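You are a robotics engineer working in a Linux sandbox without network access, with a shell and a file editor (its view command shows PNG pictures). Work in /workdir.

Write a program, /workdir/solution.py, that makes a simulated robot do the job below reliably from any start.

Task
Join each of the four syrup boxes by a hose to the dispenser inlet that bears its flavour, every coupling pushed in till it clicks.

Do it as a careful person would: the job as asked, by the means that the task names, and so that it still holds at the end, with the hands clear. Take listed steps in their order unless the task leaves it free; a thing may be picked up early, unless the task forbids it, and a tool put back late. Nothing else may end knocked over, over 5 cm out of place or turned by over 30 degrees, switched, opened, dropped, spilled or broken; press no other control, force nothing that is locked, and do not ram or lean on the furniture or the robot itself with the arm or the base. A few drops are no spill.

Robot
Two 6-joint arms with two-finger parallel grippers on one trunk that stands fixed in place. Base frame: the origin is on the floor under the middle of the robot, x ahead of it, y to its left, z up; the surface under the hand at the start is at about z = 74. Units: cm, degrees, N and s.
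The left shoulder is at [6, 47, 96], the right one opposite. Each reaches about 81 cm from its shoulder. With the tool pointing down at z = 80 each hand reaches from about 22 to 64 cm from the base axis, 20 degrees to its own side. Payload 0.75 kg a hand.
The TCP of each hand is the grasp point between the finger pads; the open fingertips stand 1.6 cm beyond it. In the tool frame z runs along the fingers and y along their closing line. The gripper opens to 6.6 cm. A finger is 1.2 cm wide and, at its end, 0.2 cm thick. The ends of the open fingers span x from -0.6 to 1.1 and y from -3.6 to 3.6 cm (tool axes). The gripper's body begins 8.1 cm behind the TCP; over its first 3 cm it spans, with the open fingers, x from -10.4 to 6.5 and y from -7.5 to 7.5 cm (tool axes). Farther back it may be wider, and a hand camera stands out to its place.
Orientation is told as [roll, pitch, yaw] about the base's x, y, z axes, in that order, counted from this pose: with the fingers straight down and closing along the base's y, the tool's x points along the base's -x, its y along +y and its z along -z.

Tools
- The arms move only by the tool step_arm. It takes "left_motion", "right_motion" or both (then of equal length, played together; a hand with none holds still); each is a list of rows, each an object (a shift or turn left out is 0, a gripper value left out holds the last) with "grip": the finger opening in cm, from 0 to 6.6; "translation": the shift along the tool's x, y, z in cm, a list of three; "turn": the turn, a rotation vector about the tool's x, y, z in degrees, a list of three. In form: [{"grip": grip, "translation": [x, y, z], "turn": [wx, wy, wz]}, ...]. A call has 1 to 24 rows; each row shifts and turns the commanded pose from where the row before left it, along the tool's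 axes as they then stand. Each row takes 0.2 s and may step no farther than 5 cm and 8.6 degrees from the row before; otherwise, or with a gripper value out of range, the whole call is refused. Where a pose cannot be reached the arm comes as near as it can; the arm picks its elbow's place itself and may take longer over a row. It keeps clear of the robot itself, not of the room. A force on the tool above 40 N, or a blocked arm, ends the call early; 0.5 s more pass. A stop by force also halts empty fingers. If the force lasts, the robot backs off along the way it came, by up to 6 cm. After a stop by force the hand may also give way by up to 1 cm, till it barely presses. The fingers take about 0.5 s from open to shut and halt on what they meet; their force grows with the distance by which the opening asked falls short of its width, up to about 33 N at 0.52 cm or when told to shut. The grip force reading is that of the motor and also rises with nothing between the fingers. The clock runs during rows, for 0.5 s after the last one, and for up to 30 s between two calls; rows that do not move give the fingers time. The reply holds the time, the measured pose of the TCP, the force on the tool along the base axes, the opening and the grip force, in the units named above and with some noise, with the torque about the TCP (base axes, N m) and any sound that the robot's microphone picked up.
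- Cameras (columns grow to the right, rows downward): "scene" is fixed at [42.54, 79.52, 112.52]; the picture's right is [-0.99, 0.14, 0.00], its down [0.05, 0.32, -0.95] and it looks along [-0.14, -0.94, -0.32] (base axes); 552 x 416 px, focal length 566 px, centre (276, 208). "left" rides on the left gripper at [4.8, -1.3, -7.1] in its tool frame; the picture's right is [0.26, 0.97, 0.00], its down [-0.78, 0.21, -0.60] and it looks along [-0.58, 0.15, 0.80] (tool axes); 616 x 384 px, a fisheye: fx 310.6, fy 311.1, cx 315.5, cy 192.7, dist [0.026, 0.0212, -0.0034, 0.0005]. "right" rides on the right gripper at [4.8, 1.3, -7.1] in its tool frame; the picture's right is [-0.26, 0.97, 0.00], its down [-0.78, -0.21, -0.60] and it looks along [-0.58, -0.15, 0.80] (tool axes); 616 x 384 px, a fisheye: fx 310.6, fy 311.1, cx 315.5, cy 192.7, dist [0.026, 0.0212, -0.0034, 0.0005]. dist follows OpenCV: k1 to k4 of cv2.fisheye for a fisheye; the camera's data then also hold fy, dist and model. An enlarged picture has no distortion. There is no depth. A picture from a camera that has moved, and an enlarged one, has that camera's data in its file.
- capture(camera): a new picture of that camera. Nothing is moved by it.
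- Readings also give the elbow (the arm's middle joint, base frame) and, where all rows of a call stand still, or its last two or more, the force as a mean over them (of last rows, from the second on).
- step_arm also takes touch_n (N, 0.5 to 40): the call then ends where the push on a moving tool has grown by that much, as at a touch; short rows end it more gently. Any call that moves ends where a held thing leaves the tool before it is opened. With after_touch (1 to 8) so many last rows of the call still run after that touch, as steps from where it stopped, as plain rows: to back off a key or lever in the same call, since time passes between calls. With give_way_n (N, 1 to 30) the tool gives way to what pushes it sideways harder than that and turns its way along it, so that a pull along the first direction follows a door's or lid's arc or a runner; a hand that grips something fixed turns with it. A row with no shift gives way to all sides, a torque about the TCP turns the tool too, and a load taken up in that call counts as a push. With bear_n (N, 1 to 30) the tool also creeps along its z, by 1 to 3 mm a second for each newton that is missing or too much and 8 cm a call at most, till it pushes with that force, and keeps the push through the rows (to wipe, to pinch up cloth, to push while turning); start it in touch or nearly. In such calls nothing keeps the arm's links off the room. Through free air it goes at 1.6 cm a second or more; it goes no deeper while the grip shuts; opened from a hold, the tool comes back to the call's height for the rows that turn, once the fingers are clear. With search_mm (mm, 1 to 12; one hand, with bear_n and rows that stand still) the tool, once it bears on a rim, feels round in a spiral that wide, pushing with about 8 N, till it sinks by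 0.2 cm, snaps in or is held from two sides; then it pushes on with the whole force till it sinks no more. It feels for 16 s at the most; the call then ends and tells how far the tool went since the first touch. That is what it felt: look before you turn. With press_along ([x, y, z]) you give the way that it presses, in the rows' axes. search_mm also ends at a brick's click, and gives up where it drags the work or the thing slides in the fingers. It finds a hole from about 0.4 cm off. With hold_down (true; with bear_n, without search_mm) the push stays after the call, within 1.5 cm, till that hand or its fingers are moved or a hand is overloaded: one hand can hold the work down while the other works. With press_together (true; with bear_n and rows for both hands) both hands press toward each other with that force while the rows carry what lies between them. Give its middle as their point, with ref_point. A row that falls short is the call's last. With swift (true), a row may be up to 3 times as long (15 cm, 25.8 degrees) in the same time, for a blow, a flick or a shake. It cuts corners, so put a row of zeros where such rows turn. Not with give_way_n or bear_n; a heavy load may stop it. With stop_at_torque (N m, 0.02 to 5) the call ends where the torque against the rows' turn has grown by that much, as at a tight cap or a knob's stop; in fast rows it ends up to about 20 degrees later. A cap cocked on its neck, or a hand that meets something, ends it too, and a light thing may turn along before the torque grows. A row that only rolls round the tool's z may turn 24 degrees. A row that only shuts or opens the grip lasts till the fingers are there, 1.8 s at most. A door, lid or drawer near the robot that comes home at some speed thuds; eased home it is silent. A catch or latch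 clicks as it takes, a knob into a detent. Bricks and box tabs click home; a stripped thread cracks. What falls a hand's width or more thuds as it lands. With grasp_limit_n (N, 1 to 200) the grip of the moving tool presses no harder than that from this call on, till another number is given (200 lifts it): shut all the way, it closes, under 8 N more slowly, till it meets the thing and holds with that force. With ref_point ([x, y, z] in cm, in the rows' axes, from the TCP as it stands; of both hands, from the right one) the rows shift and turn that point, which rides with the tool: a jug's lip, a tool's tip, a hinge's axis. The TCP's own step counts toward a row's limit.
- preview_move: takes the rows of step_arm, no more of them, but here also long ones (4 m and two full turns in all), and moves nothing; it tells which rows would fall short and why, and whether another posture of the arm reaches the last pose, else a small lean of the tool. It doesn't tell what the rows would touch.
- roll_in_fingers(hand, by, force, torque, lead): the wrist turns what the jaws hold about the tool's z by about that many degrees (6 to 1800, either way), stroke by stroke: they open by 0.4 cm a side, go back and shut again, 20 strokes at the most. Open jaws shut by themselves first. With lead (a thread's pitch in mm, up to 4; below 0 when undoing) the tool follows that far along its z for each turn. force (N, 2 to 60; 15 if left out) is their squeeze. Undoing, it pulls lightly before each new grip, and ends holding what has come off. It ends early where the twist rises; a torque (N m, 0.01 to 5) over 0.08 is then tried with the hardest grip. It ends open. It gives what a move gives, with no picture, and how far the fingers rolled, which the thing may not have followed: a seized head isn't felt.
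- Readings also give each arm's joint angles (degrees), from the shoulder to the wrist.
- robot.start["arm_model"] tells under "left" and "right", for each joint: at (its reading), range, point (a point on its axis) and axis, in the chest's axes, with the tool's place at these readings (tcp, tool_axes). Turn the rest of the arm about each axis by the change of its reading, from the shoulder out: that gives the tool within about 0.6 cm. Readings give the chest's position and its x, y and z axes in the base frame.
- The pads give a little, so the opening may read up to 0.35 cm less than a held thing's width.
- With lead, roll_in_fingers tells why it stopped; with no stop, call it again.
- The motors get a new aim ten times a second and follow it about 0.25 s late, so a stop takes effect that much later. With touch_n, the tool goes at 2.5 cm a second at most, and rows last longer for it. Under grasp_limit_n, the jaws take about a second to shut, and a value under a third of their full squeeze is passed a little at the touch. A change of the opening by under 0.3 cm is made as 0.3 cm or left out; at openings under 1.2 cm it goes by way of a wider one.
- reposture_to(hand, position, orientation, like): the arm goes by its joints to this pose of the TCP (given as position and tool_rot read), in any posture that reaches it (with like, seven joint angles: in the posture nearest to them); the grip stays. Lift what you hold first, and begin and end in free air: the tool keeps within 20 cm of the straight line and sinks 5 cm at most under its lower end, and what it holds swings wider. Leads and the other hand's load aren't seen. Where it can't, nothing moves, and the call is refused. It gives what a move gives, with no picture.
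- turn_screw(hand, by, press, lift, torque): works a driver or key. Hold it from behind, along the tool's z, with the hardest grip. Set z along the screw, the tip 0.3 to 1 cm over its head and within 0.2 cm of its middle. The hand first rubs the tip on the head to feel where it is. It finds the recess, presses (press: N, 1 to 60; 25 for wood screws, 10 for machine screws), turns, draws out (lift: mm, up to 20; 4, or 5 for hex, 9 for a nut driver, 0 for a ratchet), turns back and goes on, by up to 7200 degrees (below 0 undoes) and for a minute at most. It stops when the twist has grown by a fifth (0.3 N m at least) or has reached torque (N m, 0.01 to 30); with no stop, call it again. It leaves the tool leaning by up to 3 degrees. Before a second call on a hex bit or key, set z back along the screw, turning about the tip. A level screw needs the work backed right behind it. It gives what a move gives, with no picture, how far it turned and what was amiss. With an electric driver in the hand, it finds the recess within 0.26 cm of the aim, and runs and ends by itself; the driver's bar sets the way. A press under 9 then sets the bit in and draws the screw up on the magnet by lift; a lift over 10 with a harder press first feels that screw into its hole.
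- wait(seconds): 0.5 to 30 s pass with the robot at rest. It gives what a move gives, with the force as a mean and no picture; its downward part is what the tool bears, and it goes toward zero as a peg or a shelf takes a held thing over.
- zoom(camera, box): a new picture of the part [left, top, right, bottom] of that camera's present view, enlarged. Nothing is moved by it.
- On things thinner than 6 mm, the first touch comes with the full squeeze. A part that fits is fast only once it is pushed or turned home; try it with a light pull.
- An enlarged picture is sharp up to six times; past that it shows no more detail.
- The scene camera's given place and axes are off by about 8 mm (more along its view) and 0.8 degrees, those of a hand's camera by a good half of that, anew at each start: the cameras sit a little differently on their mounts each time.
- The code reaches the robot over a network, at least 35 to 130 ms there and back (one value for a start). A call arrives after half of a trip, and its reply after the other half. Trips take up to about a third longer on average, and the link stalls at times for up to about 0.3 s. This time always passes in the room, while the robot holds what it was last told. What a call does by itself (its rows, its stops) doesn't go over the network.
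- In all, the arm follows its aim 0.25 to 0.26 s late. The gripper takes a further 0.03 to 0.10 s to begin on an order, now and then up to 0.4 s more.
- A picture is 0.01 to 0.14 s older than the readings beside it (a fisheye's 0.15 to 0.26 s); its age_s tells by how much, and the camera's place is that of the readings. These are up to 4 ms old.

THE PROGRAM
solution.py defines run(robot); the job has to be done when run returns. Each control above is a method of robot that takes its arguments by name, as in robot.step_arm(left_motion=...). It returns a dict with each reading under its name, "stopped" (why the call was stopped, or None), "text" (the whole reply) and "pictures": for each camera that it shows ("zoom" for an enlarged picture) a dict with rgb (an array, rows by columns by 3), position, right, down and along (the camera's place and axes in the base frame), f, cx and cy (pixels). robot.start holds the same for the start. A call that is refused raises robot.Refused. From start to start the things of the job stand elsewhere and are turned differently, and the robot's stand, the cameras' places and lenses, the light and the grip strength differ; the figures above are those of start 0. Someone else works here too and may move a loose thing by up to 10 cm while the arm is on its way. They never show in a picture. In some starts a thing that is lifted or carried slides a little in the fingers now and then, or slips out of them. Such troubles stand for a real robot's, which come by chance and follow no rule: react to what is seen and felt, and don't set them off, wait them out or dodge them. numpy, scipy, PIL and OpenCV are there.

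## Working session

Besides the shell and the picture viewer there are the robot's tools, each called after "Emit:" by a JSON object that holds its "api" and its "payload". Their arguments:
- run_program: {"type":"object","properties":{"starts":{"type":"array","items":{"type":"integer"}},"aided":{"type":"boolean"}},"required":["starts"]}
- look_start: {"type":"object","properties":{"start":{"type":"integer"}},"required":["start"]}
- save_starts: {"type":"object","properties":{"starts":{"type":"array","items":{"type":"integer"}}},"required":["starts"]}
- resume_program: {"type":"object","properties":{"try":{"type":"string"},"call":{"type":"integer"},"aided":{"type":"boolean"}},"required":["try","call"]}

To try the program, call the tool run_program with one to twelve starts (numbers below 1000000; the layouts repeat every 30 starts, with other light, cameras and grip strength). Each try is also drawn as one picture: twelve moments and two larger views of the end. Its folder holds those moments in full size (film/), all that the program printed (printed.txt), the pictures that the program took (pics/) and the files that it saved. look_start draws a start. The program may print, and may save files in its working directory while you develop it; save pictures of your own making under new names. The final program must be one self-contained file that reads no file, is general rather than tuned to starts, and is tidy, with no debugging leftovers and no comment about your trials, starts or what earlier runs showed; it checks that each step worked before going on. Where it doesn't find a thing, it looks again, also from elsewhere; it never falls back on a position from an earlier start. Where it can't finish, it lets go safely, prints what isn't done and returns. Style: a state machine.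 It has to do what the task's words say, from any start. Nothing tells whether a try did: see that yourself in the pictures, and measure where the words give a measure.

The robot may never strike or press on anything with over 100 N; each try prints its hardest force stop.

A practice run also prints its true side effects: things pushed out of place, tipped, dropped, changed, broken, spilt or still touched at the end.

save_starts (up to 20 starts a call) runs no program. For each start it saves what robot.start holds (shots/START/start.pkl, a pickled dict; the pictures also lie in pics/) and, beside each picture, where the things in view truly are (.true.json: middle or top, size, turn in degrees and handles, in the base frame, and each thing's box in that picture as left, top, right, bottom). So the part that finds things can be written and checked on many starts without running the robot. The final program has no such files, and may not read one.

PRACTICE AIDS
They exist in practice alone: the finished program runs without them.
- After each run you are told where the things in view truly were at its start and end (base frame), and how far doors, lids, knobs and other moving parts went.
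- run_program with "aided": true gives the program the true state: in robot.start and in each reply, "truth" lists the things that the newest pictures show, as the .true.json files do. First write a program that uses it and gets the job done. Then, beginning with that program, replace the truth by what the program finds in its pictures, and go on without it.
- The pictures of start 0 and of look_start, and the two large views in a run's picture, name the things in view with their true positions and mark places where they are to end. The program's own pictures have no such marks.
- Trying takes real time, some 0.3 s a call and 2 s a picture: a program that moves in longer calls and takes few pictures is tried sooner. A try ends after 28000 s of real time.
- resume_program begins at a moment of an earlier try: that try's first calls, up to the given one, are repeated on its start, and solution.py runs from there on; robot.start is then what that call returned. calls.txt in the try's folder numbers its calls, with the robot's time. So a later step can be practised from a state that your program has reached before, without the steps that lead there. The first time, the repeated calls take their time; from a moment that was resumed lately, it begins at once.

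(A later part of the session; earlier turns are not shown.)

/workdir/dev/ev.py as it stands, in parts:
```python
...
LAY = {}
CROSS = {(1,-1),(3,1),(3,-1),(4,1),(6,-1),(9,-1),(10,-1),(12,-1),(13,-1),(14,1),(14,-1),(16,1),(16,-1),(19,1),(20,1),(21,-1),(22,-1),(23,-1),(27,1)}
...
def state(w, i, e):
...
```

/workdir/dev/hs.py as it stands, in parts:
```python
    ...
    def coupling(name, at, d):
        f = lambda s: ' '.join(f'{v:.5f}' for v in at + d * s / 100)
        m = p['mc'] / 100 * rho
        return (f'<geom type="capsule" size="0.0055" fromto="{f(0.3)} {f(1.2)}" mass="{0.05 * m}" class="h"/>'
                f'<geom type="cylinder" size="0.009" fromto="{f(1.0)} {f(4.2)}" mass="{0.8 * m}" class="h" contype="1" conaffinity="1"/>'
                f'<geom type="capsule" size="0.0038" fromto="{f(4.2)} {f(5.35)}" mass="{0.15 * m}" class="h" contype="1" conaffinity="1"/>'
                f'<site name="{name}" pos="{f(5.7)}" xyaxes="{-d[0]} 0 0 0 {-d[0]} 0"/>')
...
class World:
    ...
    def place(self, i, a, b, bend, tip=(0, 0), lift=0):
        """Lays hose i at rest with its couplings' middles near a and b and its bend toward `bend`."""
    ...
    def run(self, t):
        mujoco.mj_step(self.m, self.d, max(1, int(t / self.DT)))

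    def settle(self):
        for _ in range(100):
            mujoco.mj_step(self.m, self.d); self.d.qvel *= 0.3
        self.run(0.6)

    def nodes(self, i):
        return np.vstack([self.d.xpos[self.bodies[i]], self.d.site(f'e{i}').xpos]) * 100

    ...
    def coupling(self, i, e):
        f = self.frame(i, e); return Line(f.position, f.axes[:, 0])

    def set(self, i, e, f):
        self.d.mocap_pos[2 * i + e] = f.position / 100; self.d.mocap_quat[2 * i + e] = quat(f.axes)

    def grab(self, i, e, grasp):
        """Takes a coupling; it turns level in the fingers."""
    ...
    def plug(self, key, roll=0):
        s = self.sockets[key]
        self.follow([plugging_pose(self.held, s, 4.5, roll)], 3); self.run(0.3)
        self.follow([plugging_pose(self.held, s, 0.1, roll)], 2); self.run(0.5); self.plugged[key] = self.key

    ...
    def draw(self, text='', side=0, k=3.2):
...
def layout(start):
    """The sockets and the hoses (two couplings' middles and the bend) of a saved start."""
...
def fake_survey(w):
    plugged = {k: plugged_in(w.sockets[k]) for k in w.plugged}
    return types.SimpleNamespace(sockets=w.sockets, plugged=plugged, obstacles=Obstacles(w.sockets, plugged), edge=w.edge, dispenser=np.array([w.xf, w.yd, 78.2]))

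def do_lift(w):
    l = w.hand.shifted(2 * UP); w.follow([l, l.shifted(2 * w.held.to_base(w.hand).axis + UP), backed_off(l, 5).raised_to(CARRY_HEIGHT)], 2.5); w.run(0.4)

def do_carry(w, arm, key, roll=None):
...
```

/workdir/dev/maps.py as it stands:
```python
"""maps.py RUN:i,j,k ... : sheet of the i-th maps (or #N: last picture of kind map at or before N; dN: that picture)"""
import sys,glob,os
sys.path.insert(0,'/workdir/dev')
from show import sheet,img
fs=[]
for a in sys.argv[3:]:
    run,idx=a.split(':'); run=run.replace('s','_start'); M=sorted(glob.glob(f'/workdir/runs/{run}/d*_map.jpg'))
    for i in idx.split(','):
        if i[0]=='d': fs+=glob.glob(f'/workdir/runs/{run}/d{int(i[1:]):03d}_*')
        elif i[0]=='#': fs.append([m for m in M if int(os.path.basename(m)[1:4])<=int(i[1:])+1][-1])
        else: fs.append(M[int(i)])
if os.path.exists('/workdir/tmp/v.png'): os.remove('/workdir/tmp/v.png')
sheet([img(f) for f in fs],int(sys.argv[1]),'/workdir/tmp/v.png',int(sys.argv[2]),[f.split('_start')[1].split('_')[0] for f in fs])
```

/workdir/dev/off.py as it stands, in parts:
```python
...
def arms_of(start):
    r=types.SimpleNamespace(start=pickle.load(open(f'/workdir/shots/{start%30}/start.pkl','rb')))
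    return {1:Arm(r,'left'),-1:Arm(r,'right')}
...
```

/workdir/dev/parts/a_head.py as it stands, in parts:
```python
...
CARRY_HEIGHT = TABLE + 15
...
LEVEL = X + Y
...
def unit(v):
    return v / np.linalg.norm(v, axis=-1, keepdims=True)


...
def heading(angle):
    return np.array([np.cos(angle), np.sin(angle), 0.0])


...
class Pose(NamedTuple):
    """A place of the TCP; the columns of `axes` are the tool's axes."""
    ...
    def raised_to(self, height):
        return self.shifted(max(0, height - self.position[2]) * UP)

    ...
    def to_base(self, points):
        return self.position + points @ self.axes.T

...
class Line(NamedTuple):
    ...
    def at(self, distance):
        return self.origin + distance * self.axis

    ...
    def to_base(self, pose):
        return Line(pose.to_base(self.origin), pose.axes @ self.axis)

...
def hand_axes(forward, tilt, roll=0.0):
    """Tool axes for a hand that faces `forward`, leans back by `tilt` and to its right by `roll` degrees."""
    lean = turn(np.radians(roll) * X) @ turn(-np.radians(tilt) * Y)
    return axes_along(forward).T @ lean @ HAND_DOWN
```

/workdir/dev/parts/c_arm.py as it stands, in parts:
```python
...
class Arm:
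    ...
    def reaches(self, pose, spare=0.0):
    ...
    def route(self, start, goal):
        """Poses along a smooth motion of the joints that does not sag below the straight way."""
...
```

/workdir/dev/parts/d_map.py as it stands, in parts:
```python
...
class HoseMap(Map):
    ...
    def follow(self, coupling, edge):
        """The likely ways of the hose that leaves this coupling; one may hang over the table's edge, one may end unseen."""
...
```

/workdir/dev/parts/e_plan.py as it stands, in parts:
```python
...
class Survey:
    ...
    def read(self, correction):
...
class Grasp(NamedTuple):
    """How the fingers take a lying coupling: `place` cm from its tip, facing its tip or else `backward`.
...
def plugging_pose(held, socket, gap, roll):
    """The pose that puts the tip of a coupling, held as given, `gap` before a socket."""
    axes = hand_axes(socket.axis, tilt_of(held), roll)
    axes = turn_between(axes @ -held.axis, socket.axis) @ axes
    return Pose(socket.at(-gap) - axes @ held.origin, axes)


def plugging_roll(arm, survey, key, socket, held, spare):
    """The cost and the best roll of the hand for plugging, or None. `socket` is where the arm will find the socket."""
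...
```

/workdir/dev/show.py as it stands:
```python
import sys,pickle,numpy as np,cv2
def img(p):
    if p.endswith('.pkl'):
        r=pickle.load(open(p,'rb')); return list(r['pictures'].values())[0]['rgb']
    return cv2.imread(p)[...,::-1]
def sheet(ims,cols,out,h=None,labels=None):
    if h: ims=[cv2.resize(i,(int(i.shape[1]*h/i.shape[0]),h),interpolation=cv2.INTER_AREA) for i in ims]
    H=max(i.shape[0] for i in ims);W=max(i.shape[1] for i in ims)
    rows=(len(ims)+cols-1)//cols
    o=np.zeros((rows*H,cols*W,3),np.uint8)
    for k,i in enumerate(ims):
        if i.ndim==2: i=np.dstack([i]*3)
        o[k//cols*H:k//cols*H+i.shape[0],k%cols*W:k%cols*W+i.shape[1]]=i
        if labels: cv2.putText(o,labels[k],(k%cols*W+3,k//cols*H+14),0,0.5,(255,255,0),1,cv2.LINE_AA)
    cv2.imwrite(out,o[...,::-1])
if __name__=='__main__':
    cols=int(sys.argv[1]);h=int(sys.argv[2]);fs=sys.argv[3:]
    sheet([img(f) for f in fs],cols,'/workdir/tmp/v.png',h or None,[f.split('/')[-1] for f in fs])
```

View /workdir/tmp/v.png

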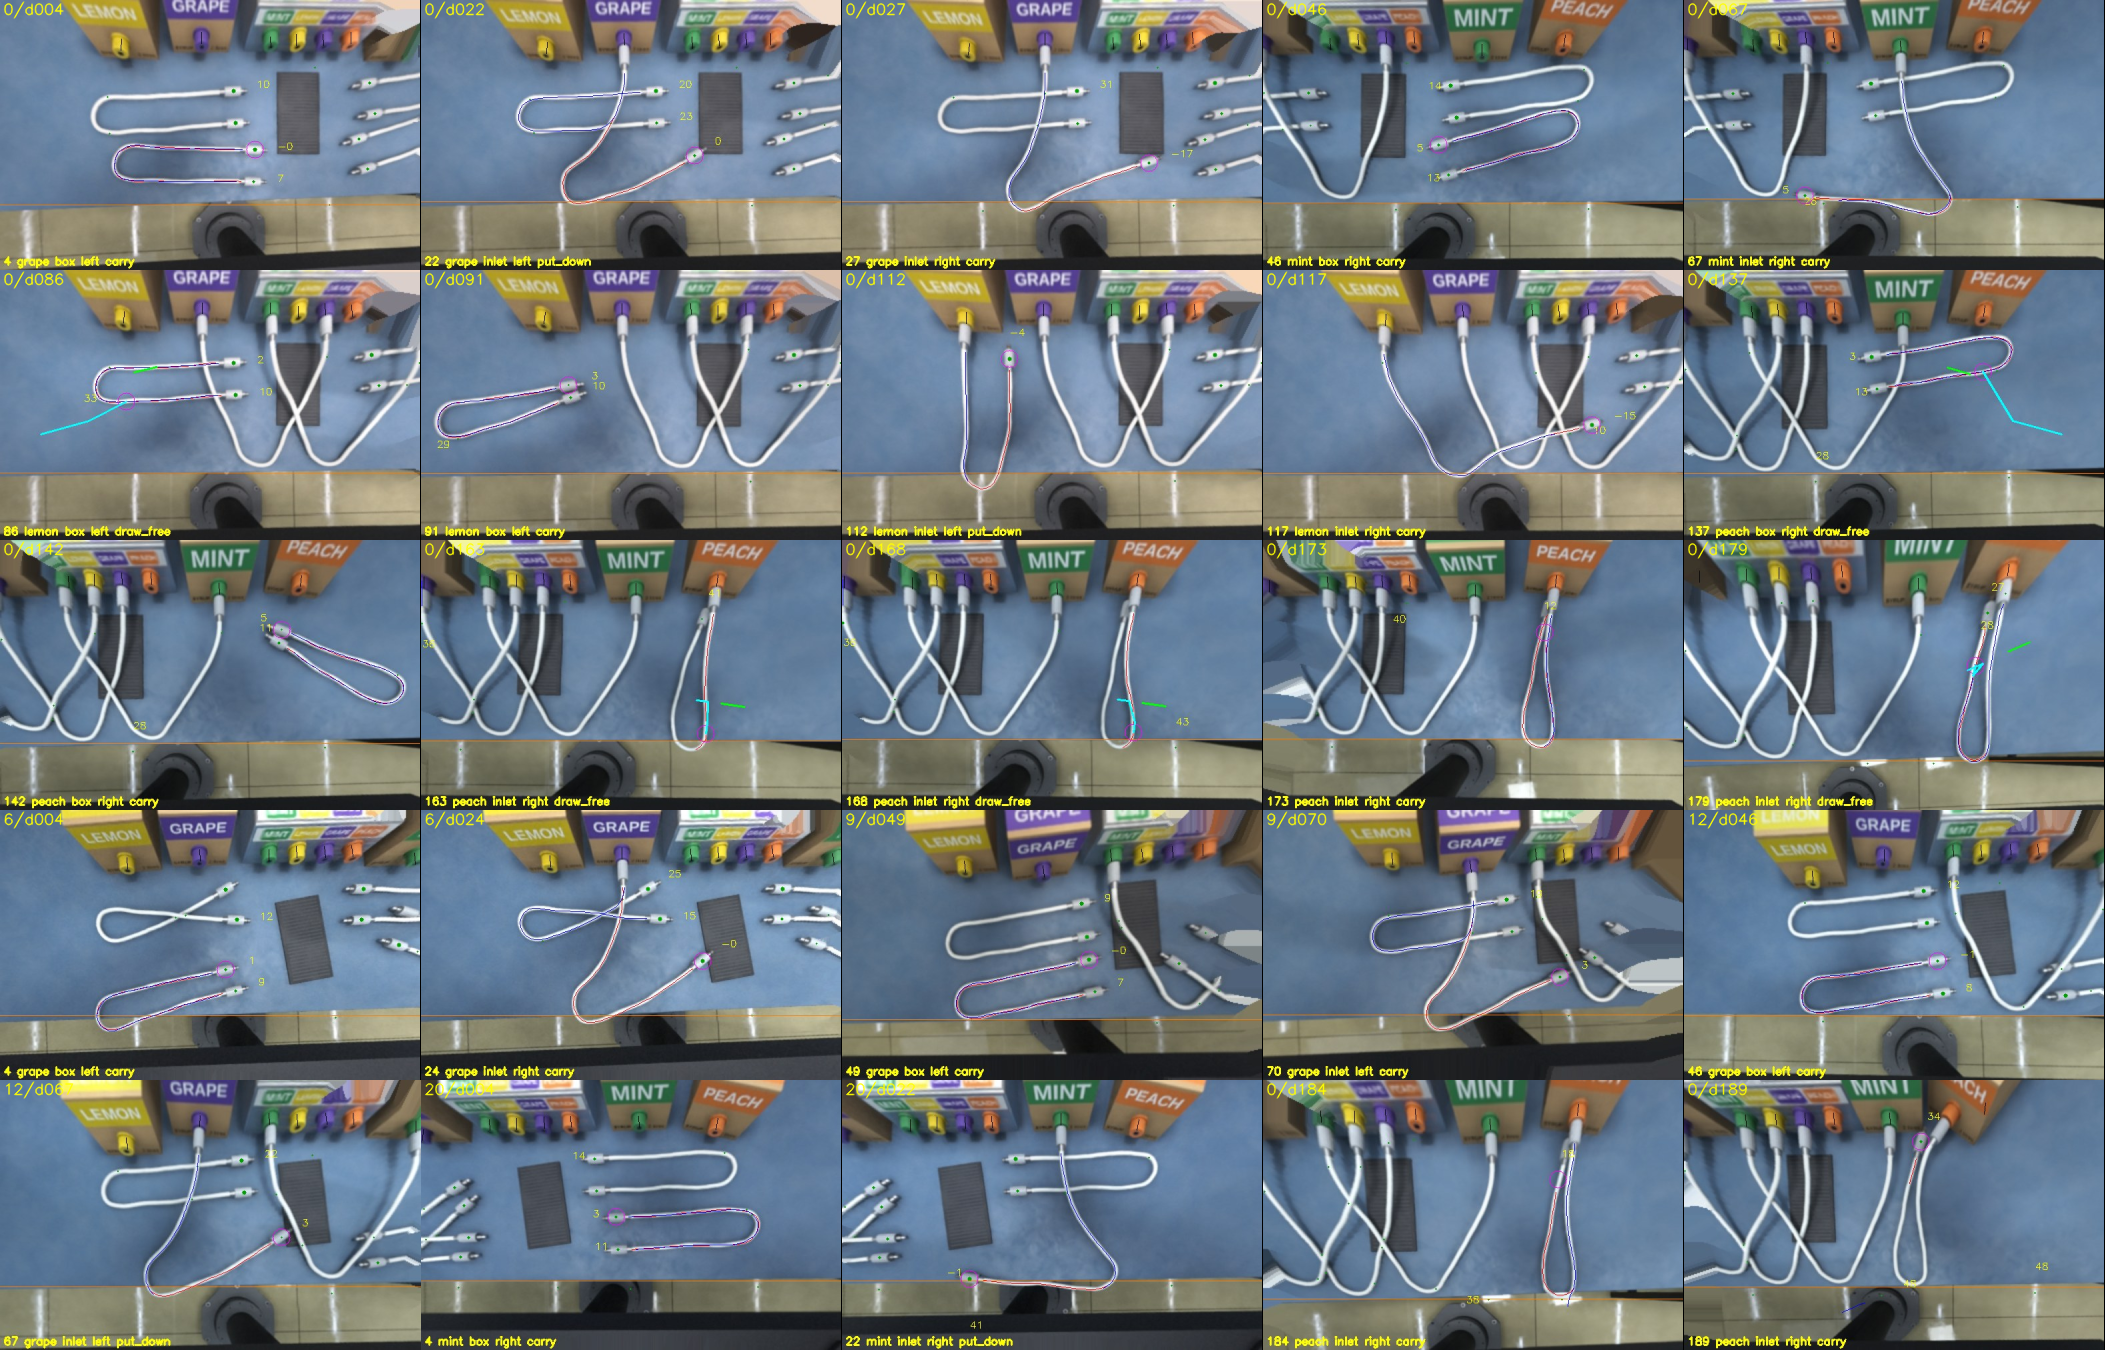

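```bash
cd /workdir; for s in 0 6 9 12 20 4 10; do echo == $s; grep -E "^  (plan|ends|roll)" runs/043_start$s/log.txt | cut -c1-150 | head -$([ $s = 0 -o $s = 9 -o $s = 12 ] && echo 13 || echo 5); done
```

```text
== 0
  ends -0.4@[39.1   6.43] 7.2@[32.7   6.63] 10.0@[50.91 10.63] 17.7@[44.51 10.23] #3
  plan -0.32 left L([39.1   3.43 74.9 ] [0. 1. 0.]) Grasp(place=3.3, tilt=25, roll=0, opening=3.4, backward=False, on_hose=False) carry  #3
  roll (np.float64(0.0), np.float64(-0.0)) place 3.26 tilt 25.02 #9
  ends 0.5@[36.75  1.39] 19.7@[49.71  9.18] 23.0@[43.31  8.98] 30.1@[-0.21 28.51] #21
  plan 10.48 left L([38.25 -1.2  74.9 ] [-0.5   0.87  0.  ]) Grasp(place=3.3, tilt=25, roll=0, opening=3.4, backward=False, on_hose=False) put_down  #
  ends -17.2@[35.08 -5.68] 27.8@[-2.27 19.98] 30.7@[49.46  8.72] 46.9@[49.46 14.3 ] #26
  plan -14.72 right L([35.85 -8.58 74.9 ] [-0.26  0.97  0.  ]) Grasp(place=2.9, tilt=25, roll=10, opening=3.4, backward=False, on_hose=False) carry  #
  roll (np.float64(0.7830416670593697), np.float64(10.0)) place 3.00 tilt 24.85 #33
  ends 4.6@[ 40.08 -15.73] 12.8@[ 34.08 -17.73] 14.3@[ 51.89 -18.13] 22.3@[ 45.49 -19.33] #45
  plan 4.64 right L([ 39.3  -12.83  74.9 ] [ 0.26 -0.97  0.  ]) Grasp(place=3.3, tilt=25, roll=0, opening=3.4, backward=False, on_hose=False) carry  #
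  roll (np.float64(0.0), np.float64(0.0)) place 3.43 tilt 24.69 #54
  ends 4.9@[29.06 -5.65] 25.7@[27.85 -9.93] 27.3@[ -3.03 -34.48] 35.6@[20.39 -9.14] #66
  plan 7.12 right L([29.46 -2.68 74.9 ] [-0.13 -0.99  0.  ]) Grasp(place=3.3, tilt=35, roll=10, opening=3.4, backward=False, on_hose=False) carry  #66
== 6
  ends 1.3@[32.43 10.38] 8.9@[28.23  8.38] 11.8@[42.4   8.18] 19.5@[48.45 10.39] #3
  plan 2.09 left L([33.21  7.48 74.9 ] [-0.26  0.97  0.  ]) Grasp(place=3.3, tilt=25, roll=-10, opening=3.4, backward=False, on_hose=False) carry  #3
  roll (np.float64(0.0), np.float64(-0.0)) place 3.13 tilt 24.76 #11
  ends -0.0@[33.72  0.07] 15.0@[42.05  8.65] 25.2@[48.1  11.07] 29.5@[-5.29 23.43] #23
  plan 2.83 right L([35.54 -2.31 74.9 ] [-0.61  0.79  0.  ]) Grasp(place=3.3, tilt=25, roll=18, opening=3.4, backward=False, on_hose=False) carry  #23
== 9
  ends 2.8@[ 43.77 -19.93] 10.2@[37.32 -9.34] 15.0@[ 37.77 -19.53] 23.1@[ 31.32 -11.94] #3
  plan 5.64 right L([ 44.16 -16.96  74.9 ] [-0.13 -0.99  0.  ]) Grasp(place=3.3, tilt=25, roll=-10, opening=3.4, backward=False, on_hose=False) carry 
  roll (np.float64(0.0), np.float64(0.0)) place 3.30 tilt 24.47 #10
  ends 5.8@[ 35.01 -10.52] 9.6@[ 37.97 -11.3 ] 25.6@[ 31.95 -13.28] 30.7@[ 44.85 -20.76] #22
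  ends 6.7@[ 35.06 -10.17] 9.5@[ 38.22 -10.95] 11.7@[31.82 -9.35] 27.8@[ 32.14 -13.04] #23
  plan 19.22 right L([36.89 -7.79 74.9 ] [-0.61 -0.79  0.  ]) Grasp(place=3.3, tilt=0, roll=0, opening=3.4, backward=False, on_hose=False) put_down do
  ends 4.7@[30.44  2.83] 19.0@[33.45 -6.58] 25.3@[ 38.84 -11.37] 29.5@[-10.57 -25.35] #28
  plan 6.85 left L([31.59  5.6  74.9 ] [-0.38 -0.92  0.  ]) Grasp(place=3.3, tilt=25, roll=-10, opening=3.4, backward=False, on_hose=False) carry  #28
  roll (np.float64(0.02101658471750971), np.float64(-2.5)) place 3.46 tilt 25.05 #35
  ends -0.2@[35.58  8.94] 7.5@[29.18  7.74] 8.7@[46.77 10.34] 16.4@[40.17  9.34] #48
  plan -0.20 left L([36.36  6.05 74.9 ] [-0.26  0.97  0.  ]) Grasp(place=3.3, tilt=25, roll=0, opening=3.4, backward=False, on_hose=False) carry  #48
  roll (np.float64(0.0), np.float64(-0.0)) place 3.07 tilt 24.32 #56
  ends 2.6@[30.79  2.12] 19.0@[46.17 12.71] 23.8@[-8.42 28.51] 24.5@[39.77 11.71] #69
== 12
  ends 0.4@[ 48.97 -16.58] 10.1@[ 45.37 -15.98] 11.1@[ 37.94 -13.58] 26.8@[ 31.53 -14.59] #3
  plan 1.26 right L([ 49.36 -13.61  74.9 ] [-0.13 -0.99  0.  ]) Grasp(place=3.3, tilt=25, roll=-10, opening=3.4, backward=False, on_hose=False) carry 
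  roll (np.float64(0.0), np.float64(0.0)) place 3.20 tilt 24.89 #9
  ends 9.6@[ 53.1  -14.15] 33.5@[ -4.99 -21.8 ] 42.2@[ 34.95 -38.87] 45.9@[ 41.91 -34.35] #21
  plan 25.88 right L([ 56.   -13.37  74.9 ] [-0.97 -0.26  0.  ]) Grasp(place=3.3, tilt=25, roll=-18, opening=3.4, backward=False, on_hose=False) put_d
  ends -8.3@[43.62  5.18] 36.8@[ -4.66 -18.68] 41.2@[37.82  9.31] 41.2@[45.17 11.41] #26
  plan -6.65 left L([45.75  7.3  74.9 ] [-0.71 -0.71  0.  ]) Grasp(place=3.3, tilt=25, roll=-10, opening=3.4, backward=False, on_hose=False) carry  #2
  roll (np.float64(0.5790106308114837), np.float64(-10.0)) place 3.43 tilt 23.45 #32
  ends -0.7@[37.82  8.45] 7.9@[31.22  7.45] 11.7@[51.82 11.25] 19.3@[45.42 10.65] #45
  plan -0.66 left L([38.21  5.47 74.9 ] [-0.13  0.99  0.  ]) Grasp(place=3.3, tilt=25, roll=0, opening=3.4, backward=False, on_hose=False) carry  #45
  roll (np.float64(0.0), np.float64(-0.0)) place 3.14 tilt 25.11 #53
  ends 2.6@[37.7   4.93] 20.7@[-0.54 30.56] 21.5@[53.07 12.92] 29.7@[36.    0.73] #66
  plan 12.63 left L([39.2   2.33 74.9 ] [-0.5   0.87  0.  ]) Grasp(place=3.3, tilt=25, roll=0, opening=3.4, backward=False, on_hose=False) put_down  #
== 20
  ends 3.3@[ 35.8  -10.86] 10.9@[ 29.2  -11.26] 13.7@[47.4  -6.66] 21.7@[41.   -7.06] #3
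  plan 3.35 right L([35.8  -7.86 74.9 ] [-0. -1.  0.]) Grasp(place=3.3, tilt=25, roll=0, opening=3.4, backward=False, on_hose=False) carry  #3
  roll (np.float64(0.0), np.float64(0.0)) place 3.15 tilt 24.68 #9
  ends -0.8@[23.26  3.2 ] 28.2@[ -5.11 -23.65] 41.1@[17.73  2.34] 44.4@[47.25 -6.  ] #21
  plan 11.97 right L([23.66  6.18 74.9 ] [-0.13 -0.99  0.  ]) Grasp(place=3.3, tilt=25, roll=18, opening=3.4, backward=False, on_hose=False) put_down 
== 4
  ends -0.3@[33.76  0.29] 6.1@[45.38 -5.71] 7.8@[27.56  1.09] 14.4@[38.98 -4.31] #3
  plan -0.27 right L([34.16  3.26 74.9 ] [-0.13 -0.99  0.  ]) Grasp(place=3.3, tilt=25, roll=0, opening=3.4, backward=False, on_hose=False) carry  #3
  roll (np.float64(0.0), np.float64(0.0)) place 3.31 tilt 24.68 #10
  ends 18.7@[ -8.57 -13.48] 38.3@[38.08 -4.62] 41.9@[ 43.38 -10.79] 44.5@[ 38.82 -31.21] #24
  plan 40.10 right L([ 24.74 -14.08  74.9 ] [0.98 0.2  0.  ]) Grasp(place=3.1, tilt=20, roll=0, opening=3, backward=False, on_hose=True) draw_free  #2
== 10
  ends -0.1@[28.66  1.59] 7.9@[22.26  1.19] 10.0@[41.25  4.19] 18.0@[34.85  4.19] #3
  plan -0.06 left L([29.05 -1.39 74.9 ] [-0.13  0.99  0.  ]) Grasp(place=3.3, tilt=25, roll=0, opening=3.4, backward=False, on_hose=False) carry  #3
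  roll (np.float64(0.0), np.float64(-0.0)) place 3.47 tilt 21.10 #10
  ends 20.9@[18.78 -5.88] 30.5@[-12.39  21.61] 41.8@[39.75  3.52] 46.1@[33.35  3.32] #22
  plan 64.63 left L([39.45 11.5  74.9 ] [0.01 1.   0.  ]) Grasp(place=3.1, tilt=0, roll=10, opening=3, backward=False, on_hose=True) draw_free  #22
```

```bash
cd /workdir; export OMP_NUM_THREADS=1 OPENBLAS_NUM_THREADS=1; cat > tmp/s13.py <<'EOF'
exec(open('/workdir/dev/ev.py').read())
REAL={(0,1):(36.7,1.4),(6,1):(33.7,.1),(9,1):(30.8,2.1),(12,1):(37.7,4.9),(0,-1):(29.1,-5.6),(20,-1):(23.3,3.2),(10,1):(18.8,-5.9),(4,-1):None}
def one(job):
    par,(st,side)=job
    if st not in LAY: LAY[st]=layout(st),arms_of(st),{}
    (S,H),arms,_=LAY[st]; w=World(S,2,par)
    for i,(a,b,bend) in enumerate(H[side]): w.place(i,a,b,bend,(0,0),lift=0.2)
    w.settle(); d=np.diff(w.nodes(0)*LEVEL,axis=0); e=int(side*np.cross(d[:-1],d[1:])[:,2].sum()<0)
    w.grab(0,e,Grasp()); do_lift(w); do_carry(w,arms[side],('grape' if side>0 else 'mint','box')); f=w.coupling(0,1-e).at(3.1)
    return 'fell' if f[2]<73 else f'{f[0]-w.edge:.0f},{(f[1]-w.yd)*side:.0f}'
if __name__=='__main__':
    E={0:(27,-5),6:(22,-5),9:(22,0),12:(27,0),20:(22,5),10:(17,-10),4:(22,10)}
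    print('real'.ljust(26),*[('fell' if v is None else f'{v[0]-E[k[0]][0]:.0f},{(v[1]-E[k[0]][1])*k[1]:.0f}').rjust(6) for k,v in REAL.items()])
    with Pool(2) as pool:
        for Lg,mc,mu in itertools.product((10,13,17),(8,20,40),(0.4,0.9)):
            print(f'Lg {Lg} mc {mc} mu {mu}'.ljust(26),*[r.rjust(6) for r in pool.map(one,[(dict(Lg=Lg,mc=mc,mu=mu),c) for c in REAL])],flush=True)
EOF
time python3 tmp/s13.py
```

```text
real                         10,6   12,5    9,2   11,5    2,1    1,2    2,4   fell
Lg 10 mc 8 mu 0.4             2,6   fell   fell   fell   fell    1,8   fell   fell
Lg 10 mc 8 mu 0.9            4,10   0,11    5,9    5,8   6,13   4,14   3,10    3,8
Lg 10 mc 20 mu 0.4            4,8    2,8    4,5    4,6    5,9   4,10    3,8    2,6
Lg 10 mc 20 mu 0.9           5,11   5,14   6,10    5,9   6,13   7,15   4,11    4,9
Lg 10 mc 40 mu 0.4           5,11   4,14   6,10    5,9   7,13   7,15   4,11    4,9
Lg 10 mc 40 mu 0.9           5,11   5,14   6,10    5,9   6,13   7,16   4,11    4,9
Lg 13 mc 8 mu 0.4            3,-0   3,-1   8,-2    5,0   8,-0   5,-1   1,-1   3,-1
Lg 13 mc 8 mu 0.9            -1,8   fell    1,4    1,6    1,6   -1,9   -2,8   -1,6
Lg 13 mc 20 mu 0.4            3,2    2,2   6,-1    4,2    5,1    4,2    2,2    3,2
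Lg 13 mc 20 mu 0.9           2,11   1,13    6,9    3,9   6,12   2,15   2,11    2,9
Lg 13 mc 40 mu 0.4            3,6    3,5    6,2    4,5    6,3    5,5    3,6    3,5
Lg 13 mc 40 mu 0.9           2,11   4,13   6,10    3,9   7,13   7,15   2,11    2,9
Lg 17 mc 8 mu 0.4            20,3   20,3   20,3   19,4   20,4   21,3   19,4   19,3
Lg 17 mc 8 mu 0.9            16,0   17,1   18,1   16,2   17,3   17,0   17,3   16,2
Lg 17 mc 20 mu 0.4          11,-4  13,-4  14,-4  11,-3  14,-2  15,-3  11,-3  11,-4
Lg 17 mc 20 mu 0.9            4,0    1,6    4,3    6,1    3,5    1,7    4,1   5,-0
Lg 17 mc 40 mu 0.4           6,-3   9,-3  11,-4   7,-2  10,-3  10,-3   6,-2   6,-3
Lg 17 mc 40 mu 0.9            4,9   3,11    5,7    5,9    4,9   3,12    4,9    4,8
real	2m34.705s
user	4m13.525s
sys	0m0.292s
```

```bash
cd /workdir; export OMP_NUM_THREADS=1 OPENBLAS_NUM_THREADS=1; cat > tmp/s14.py <<'EOF'
"""first hose variants on sides that lie apart, wide range of hose parameters"""
exec(open('/workdir/dev/ev.py').read())
CASES=[(st,sd) for st in range(30) for sd in (1,-1) if (st,sd) not in CROSS]
def sight(w,arm,key):
    s=w.sockets[key]; roll=(plugging_roll(arm,fake_survey(w),key,s,w.held,0) or (0,0))[1]; axes=plugging_pose(w.held,s,0,roll).axes
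    for v in ((-4.5,-7,20),(-4.5,7,20),(-10,-9,24),(-2,9,24)):
        pose=Pose(s.origin-axes@(arm.camera+np.multiply(v,[1,-arm.side,1])),axes).raised_to(CARRY_HEIGHT)
        if arm.reaches(pose): break
    return pose
def trial(job):
    name,(st,side)=job; kw=eval('dict('+name+')'); rng=np.random.default_rng([st,side+1,kw.get('seed',0)])
    if st not in LAY: LAY[st]=layout(st),arms_of(st),{}
    (S,H),arms,_=LAY[st]; w=World(S,2,dict(Lg=rng.uniform(12,18),mc=rng.uniform(8,25),mu=rng.uniform(.4,.9))); arm=arms[side]; ev=[]; ims=[]; nm=f'{st}{"L" if side>0 else "R"}'
    snap=lambda t: ims.append(w.draw(nm+' '+t,side))
    for i,(a,b,bend) in enumerate(H[side]): w.place(i,a,b,bend,(0,0),lift=0.2)
    w.settle(); i=kw.get('hose',0); d=np.diff(w.nodes(i)*LEVEL,axis=0); e=int(side*np.cross(d[:-1],d[1:])[:,2].sum()<0); fl='grape' if side>0 else 'mint'; key=fl,'box'
    snap('start'); B0=w.nodes(1-i); w.grab(i,e,Grasp()); do_lift(w); V=sight(w,arm,key); h=w.hand; s=w.sockets[key].origin
    for dx,dy,z,yaw,*tilt in kw.get('via',()):
        f=unit(-w.held.to_base(h).axis*LEVEL) if yaw is None else heading(np.radians(yaw)*side)
        pose=Pose(np.array([h.position[0] if dx is None else s[0]+dx,h.position[1] if dy is None else s[1]+dy*side,z]),hand_axes(f,tilt[0] if tilt else 25))
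        if not arm.reaches(pose): ev.append('unreach'); w.follow([pose],3)
        else: w.follow(arm.route(w.hand,pose),kw.get('step',3.5))
        w.run(0.2); snap('via')
    do_carry(w,arm,key); snap('plugged'); f=w.coupling(i,1-e).at(3.1); stt=state(w,i,1-e)
    ev+=[stt] if stt!='open' else ['edge'] if f[0]<w.edge+4 else ['box'] if f[0]>w.xf-5 else []
    if stt!='fell' and kw.get('second',i):
        w.grab(i,1-e,Grasp()); do_lift(w); key=fl,'inlet'; a=arm if plugging_roll(arm,fake_survey(w),key,S[key],w.held,0) else arms[-side]
        V2=sight(w,a,key); w.follow([V2],3.5); w.plug(key); snap('inlet')
    B=w.nodes(1-i)
    if B[:,2].max()<73: ev.append('Blost')
    elif min(w.coupling(1-i,k).at(3)[2] for k in (0,1))<73: ev.append('Bhang')
    elif np.linalg.norm(B-B0,axis=1).max()>6: ev.append('Bmoved')
    pickle.dump([cv2.imencode('.jpg',x)[1] for x in ims],open(f'/workdir/tmp/ev/{kw.get("n","v")}_{nm}.pkl','wb'))
    return nm,ev,(max(-9,f[0]-w.edge),(f[1]-w.yd)*side),V.position-s
if __name__=='__main__':
    for name in sys.argv[1:]:
        t=time.time()
        with Pool(2) as pool: Q=pool.map(trial,[(name,c) for c in CASES],2)
        print(name,f'({time.time()-t:.0f}s)\n   ',len(Q),dict(sorted(Counter(e for r in Q for e in set(r[1])).items())),'F',np.percentile([r[2] for r in Q],[0,10,50,90],axis=0).T.round(0).tolist(),*[r[0] for r in Q if {'fell','Blost','Bhang'}&set(r[1])][:8],flush=True)
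    print(Q[0][3])
EOF
python3 tmp/s14.py "n='a'" "n='b',hose=1" "n='c',hose=1,via=[(None,None,98,None),(-6,0,98,0)]" "n='d',via=[(-2,15,90,30)]" "n='e',via=[(None,None,102,None),(-3,0,102,0)]" "n='f',via=[(-4,-12,90,-45),(0,12,90,20)]"
```

```text
n='a' (48s)
    41 {'edge': 10, 'fell': 5} F [[-2.0, 2.0, 7.0, 13.0], [-5.0, -3.0, 1.0, 11.0]] 2L 2R 11R 25R 29R
n='b',hose=1 (94s)
    41 {'Blost': 1, 'Bmoved': 1, 'box': 1, 'covered': 1} F [[16.0, 19.0, 21.0, 23.0], [4.0, 5.0, 11.0, 15.0]] 2L
n='c',hose=1,via=[(None,None,98,None),(-6,0,98,0)] (96s)
    41 {'Blost': 1, 'box': 1, 'unreach': 3} F [[15.0, 17.0, 22.0, 23.0], [2.0, 5.0, 8.0, 13.0]] 2L
n='d',via=[(-2,15,90,30)] (55s)
    41 {'edge': 9, 'fell': 6} F [[-5.0, 0.0, 6.0, 21.0], [-5.0, -1.0, 3.0, 11.0]] 0L 2L 2R 7L 11R 29R
n='e',via=[(None,None,102,None),(-3,0,102,0)] (46s)
    41 {'edge': 15, 'fell': 6} F [[-2.0, 0.0, 5.0, 18.0], [-5.0, -3.0, 3.0, 12.0]] 2L 2R 7L 7R 8R 11L
n='f',via=[(-4,-12,90,-45),(0,12,90,20)] (62s)
    41 {'edge': 13, 'fell': 11, 'unreach': 1} F [[-3.0, -0.0, 4.0, 13.0], [-8.0, -5.0, 4.0, 16.0]] 2L 2R 7L 7R 8R 19R 20R 24R
[-5.11 -5.74 11.86]
```

```bash
cd /workdir; cat dev/lg.sh; dev/lg.sh 043s0 183 188 | cut -c1-200; python3 dev/maps.py 3 400 043s0:d184,d185,d186,d187,d189,d180
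```

```text
#!/bin/bash
# lg.sh RUN [from [to]] : condensed log
grep -E "${P:-ends|plan|SETB|opening [0-9]|pulled|lying|stretch|EMPTY|PLUGGED|STOP|rest}" runs/${1/s/_start}/log.txt | awk -F'#' -v a=${2:-0} -v b=${3:-9999} '$NF>=a && $NF<=b' | sed -E 's/Grasp\(place=/G(/; s/(tilt|roll|opening|backward|on_hose)=//g; s/, False, False//; s/ +/ /g; s/ 74.9 \]/]/' | cut -c1-${W:-130}
 ends 17.9@[ 54.43 -35.95] 19.9@[ 3.34 -37.92] 37.9@[ 30.24 -22.01] 39.4@[ 30.25 -36.61] #183
 plan 26.67 right L([ 57.39 -36.4] [-0.99 0.15 0. ]) G(2.9, 25, 0, 2.2) carry #183
 lying [ 1.93 -0.99 0.3 ] [-0.98 0.21 -0.01] 0.67 #186
 lying [-0.05 -0.11 0.01] [-0.98 0.21 -0.01] 0.76 #187
 opening 1.65 #187
STOP right stopped in row 9 (right hand): the force on the tool passed its limit at 47 N (the readings are from after the stop); t
SETBACK carry stopped in row 9 (right hand): the force on the tool passed its limit at 47 N (the readings are from after the stop)
 rest 0.00 L([ 51.09 -27.79] [-0.36 -0.93 0. ]) 0 #187
STOP right stopped in row 4 (right hand): the force on the tool passed its limit at 40 N (the readings are from after the stop); t
SETBACK put_down stopped in row 4 (right hand): the force on the tool passed its limit at 40 N (the readings are from after the st
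 ends 33.8@[ 60.05 -26.73] 48.0@[ 29.19 -18.99] 48.4@[ 29.85 -49.5 ] 65.5@[ 52.21 -24.19] #188
 plan 44.07 right L([ 62.95 -27.5] [-0.97 0.26 0. ]) G(3.3, 25, 10, 2.2) carry #188
```

View /workdir/tmp/v.png

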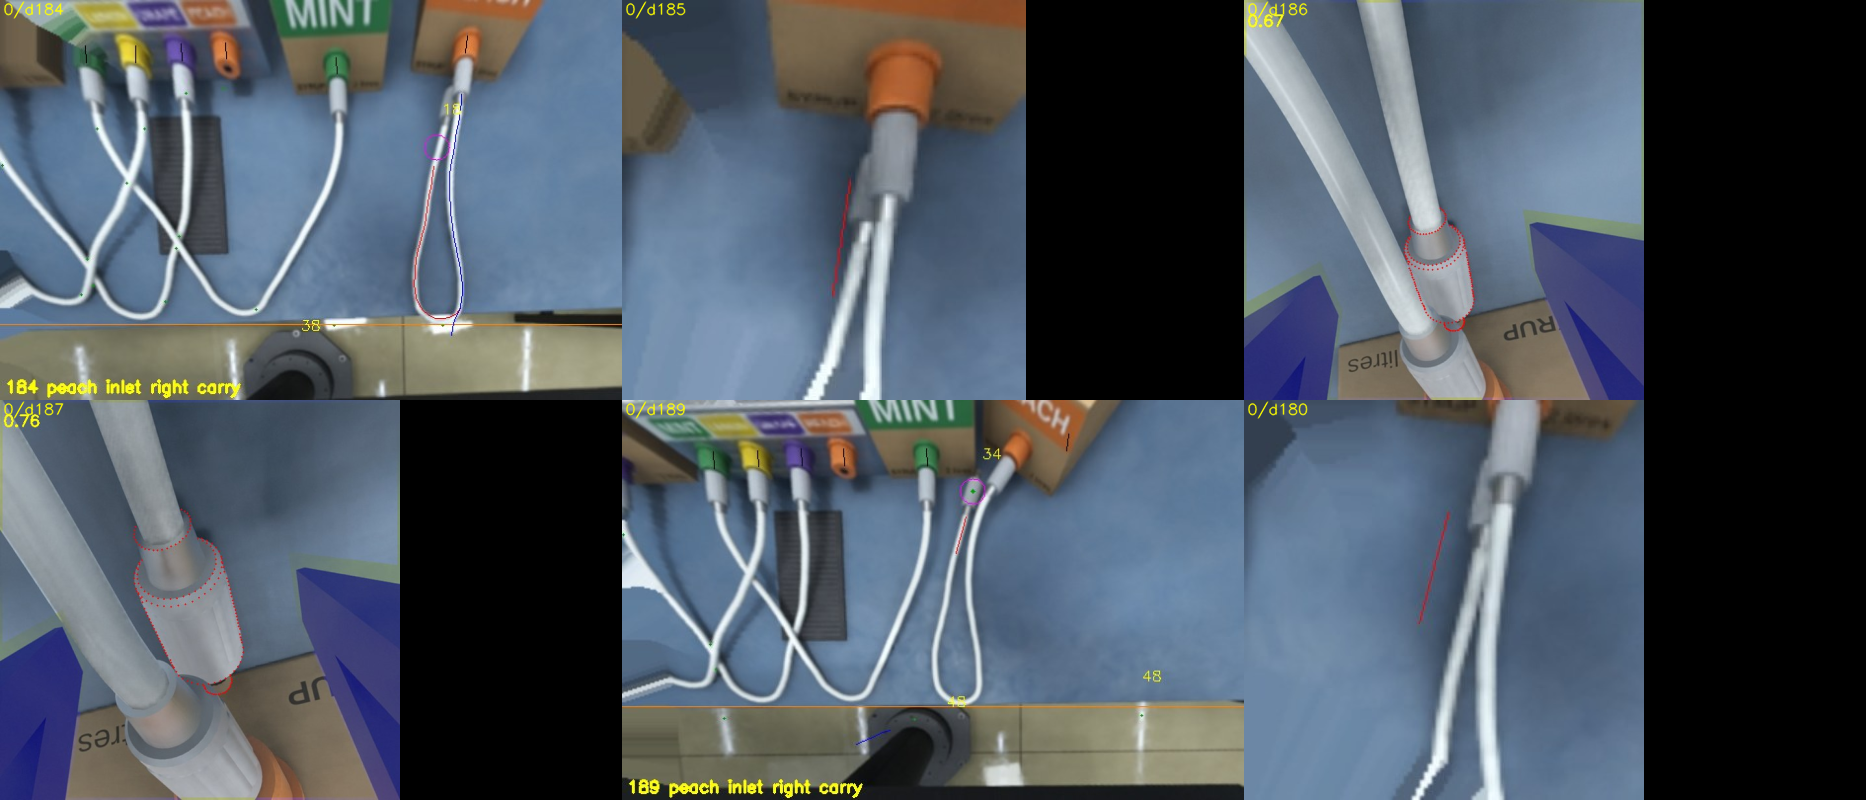

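```bash
cd /workdir; python3 - <<'EOF'
import re,subprocess
args=[]
for s in (6,9,12,14,16,20):
    L=open(f'runs/043_start{s}/log.txt').read().splitlines(); k=-1; sel=[]; last=None
    for l in L:
        if l.startswith('  target'): t=re.search(r"\('(\w+)', '(\w+)'\)",l).groups()
        if l.startswith('  plan'):
            k+=1
            if t[0] in('lemon','peach') and t[1]=='inlet' and last!=t: sel+=[k-1,k]
            last=t
    args.append(f'043s{s}:'+','.join(map(str,sel)))
subprocess.run(['python3','dev/maps.py','6','230']+args)
EOF
```

```text
(no output)
```

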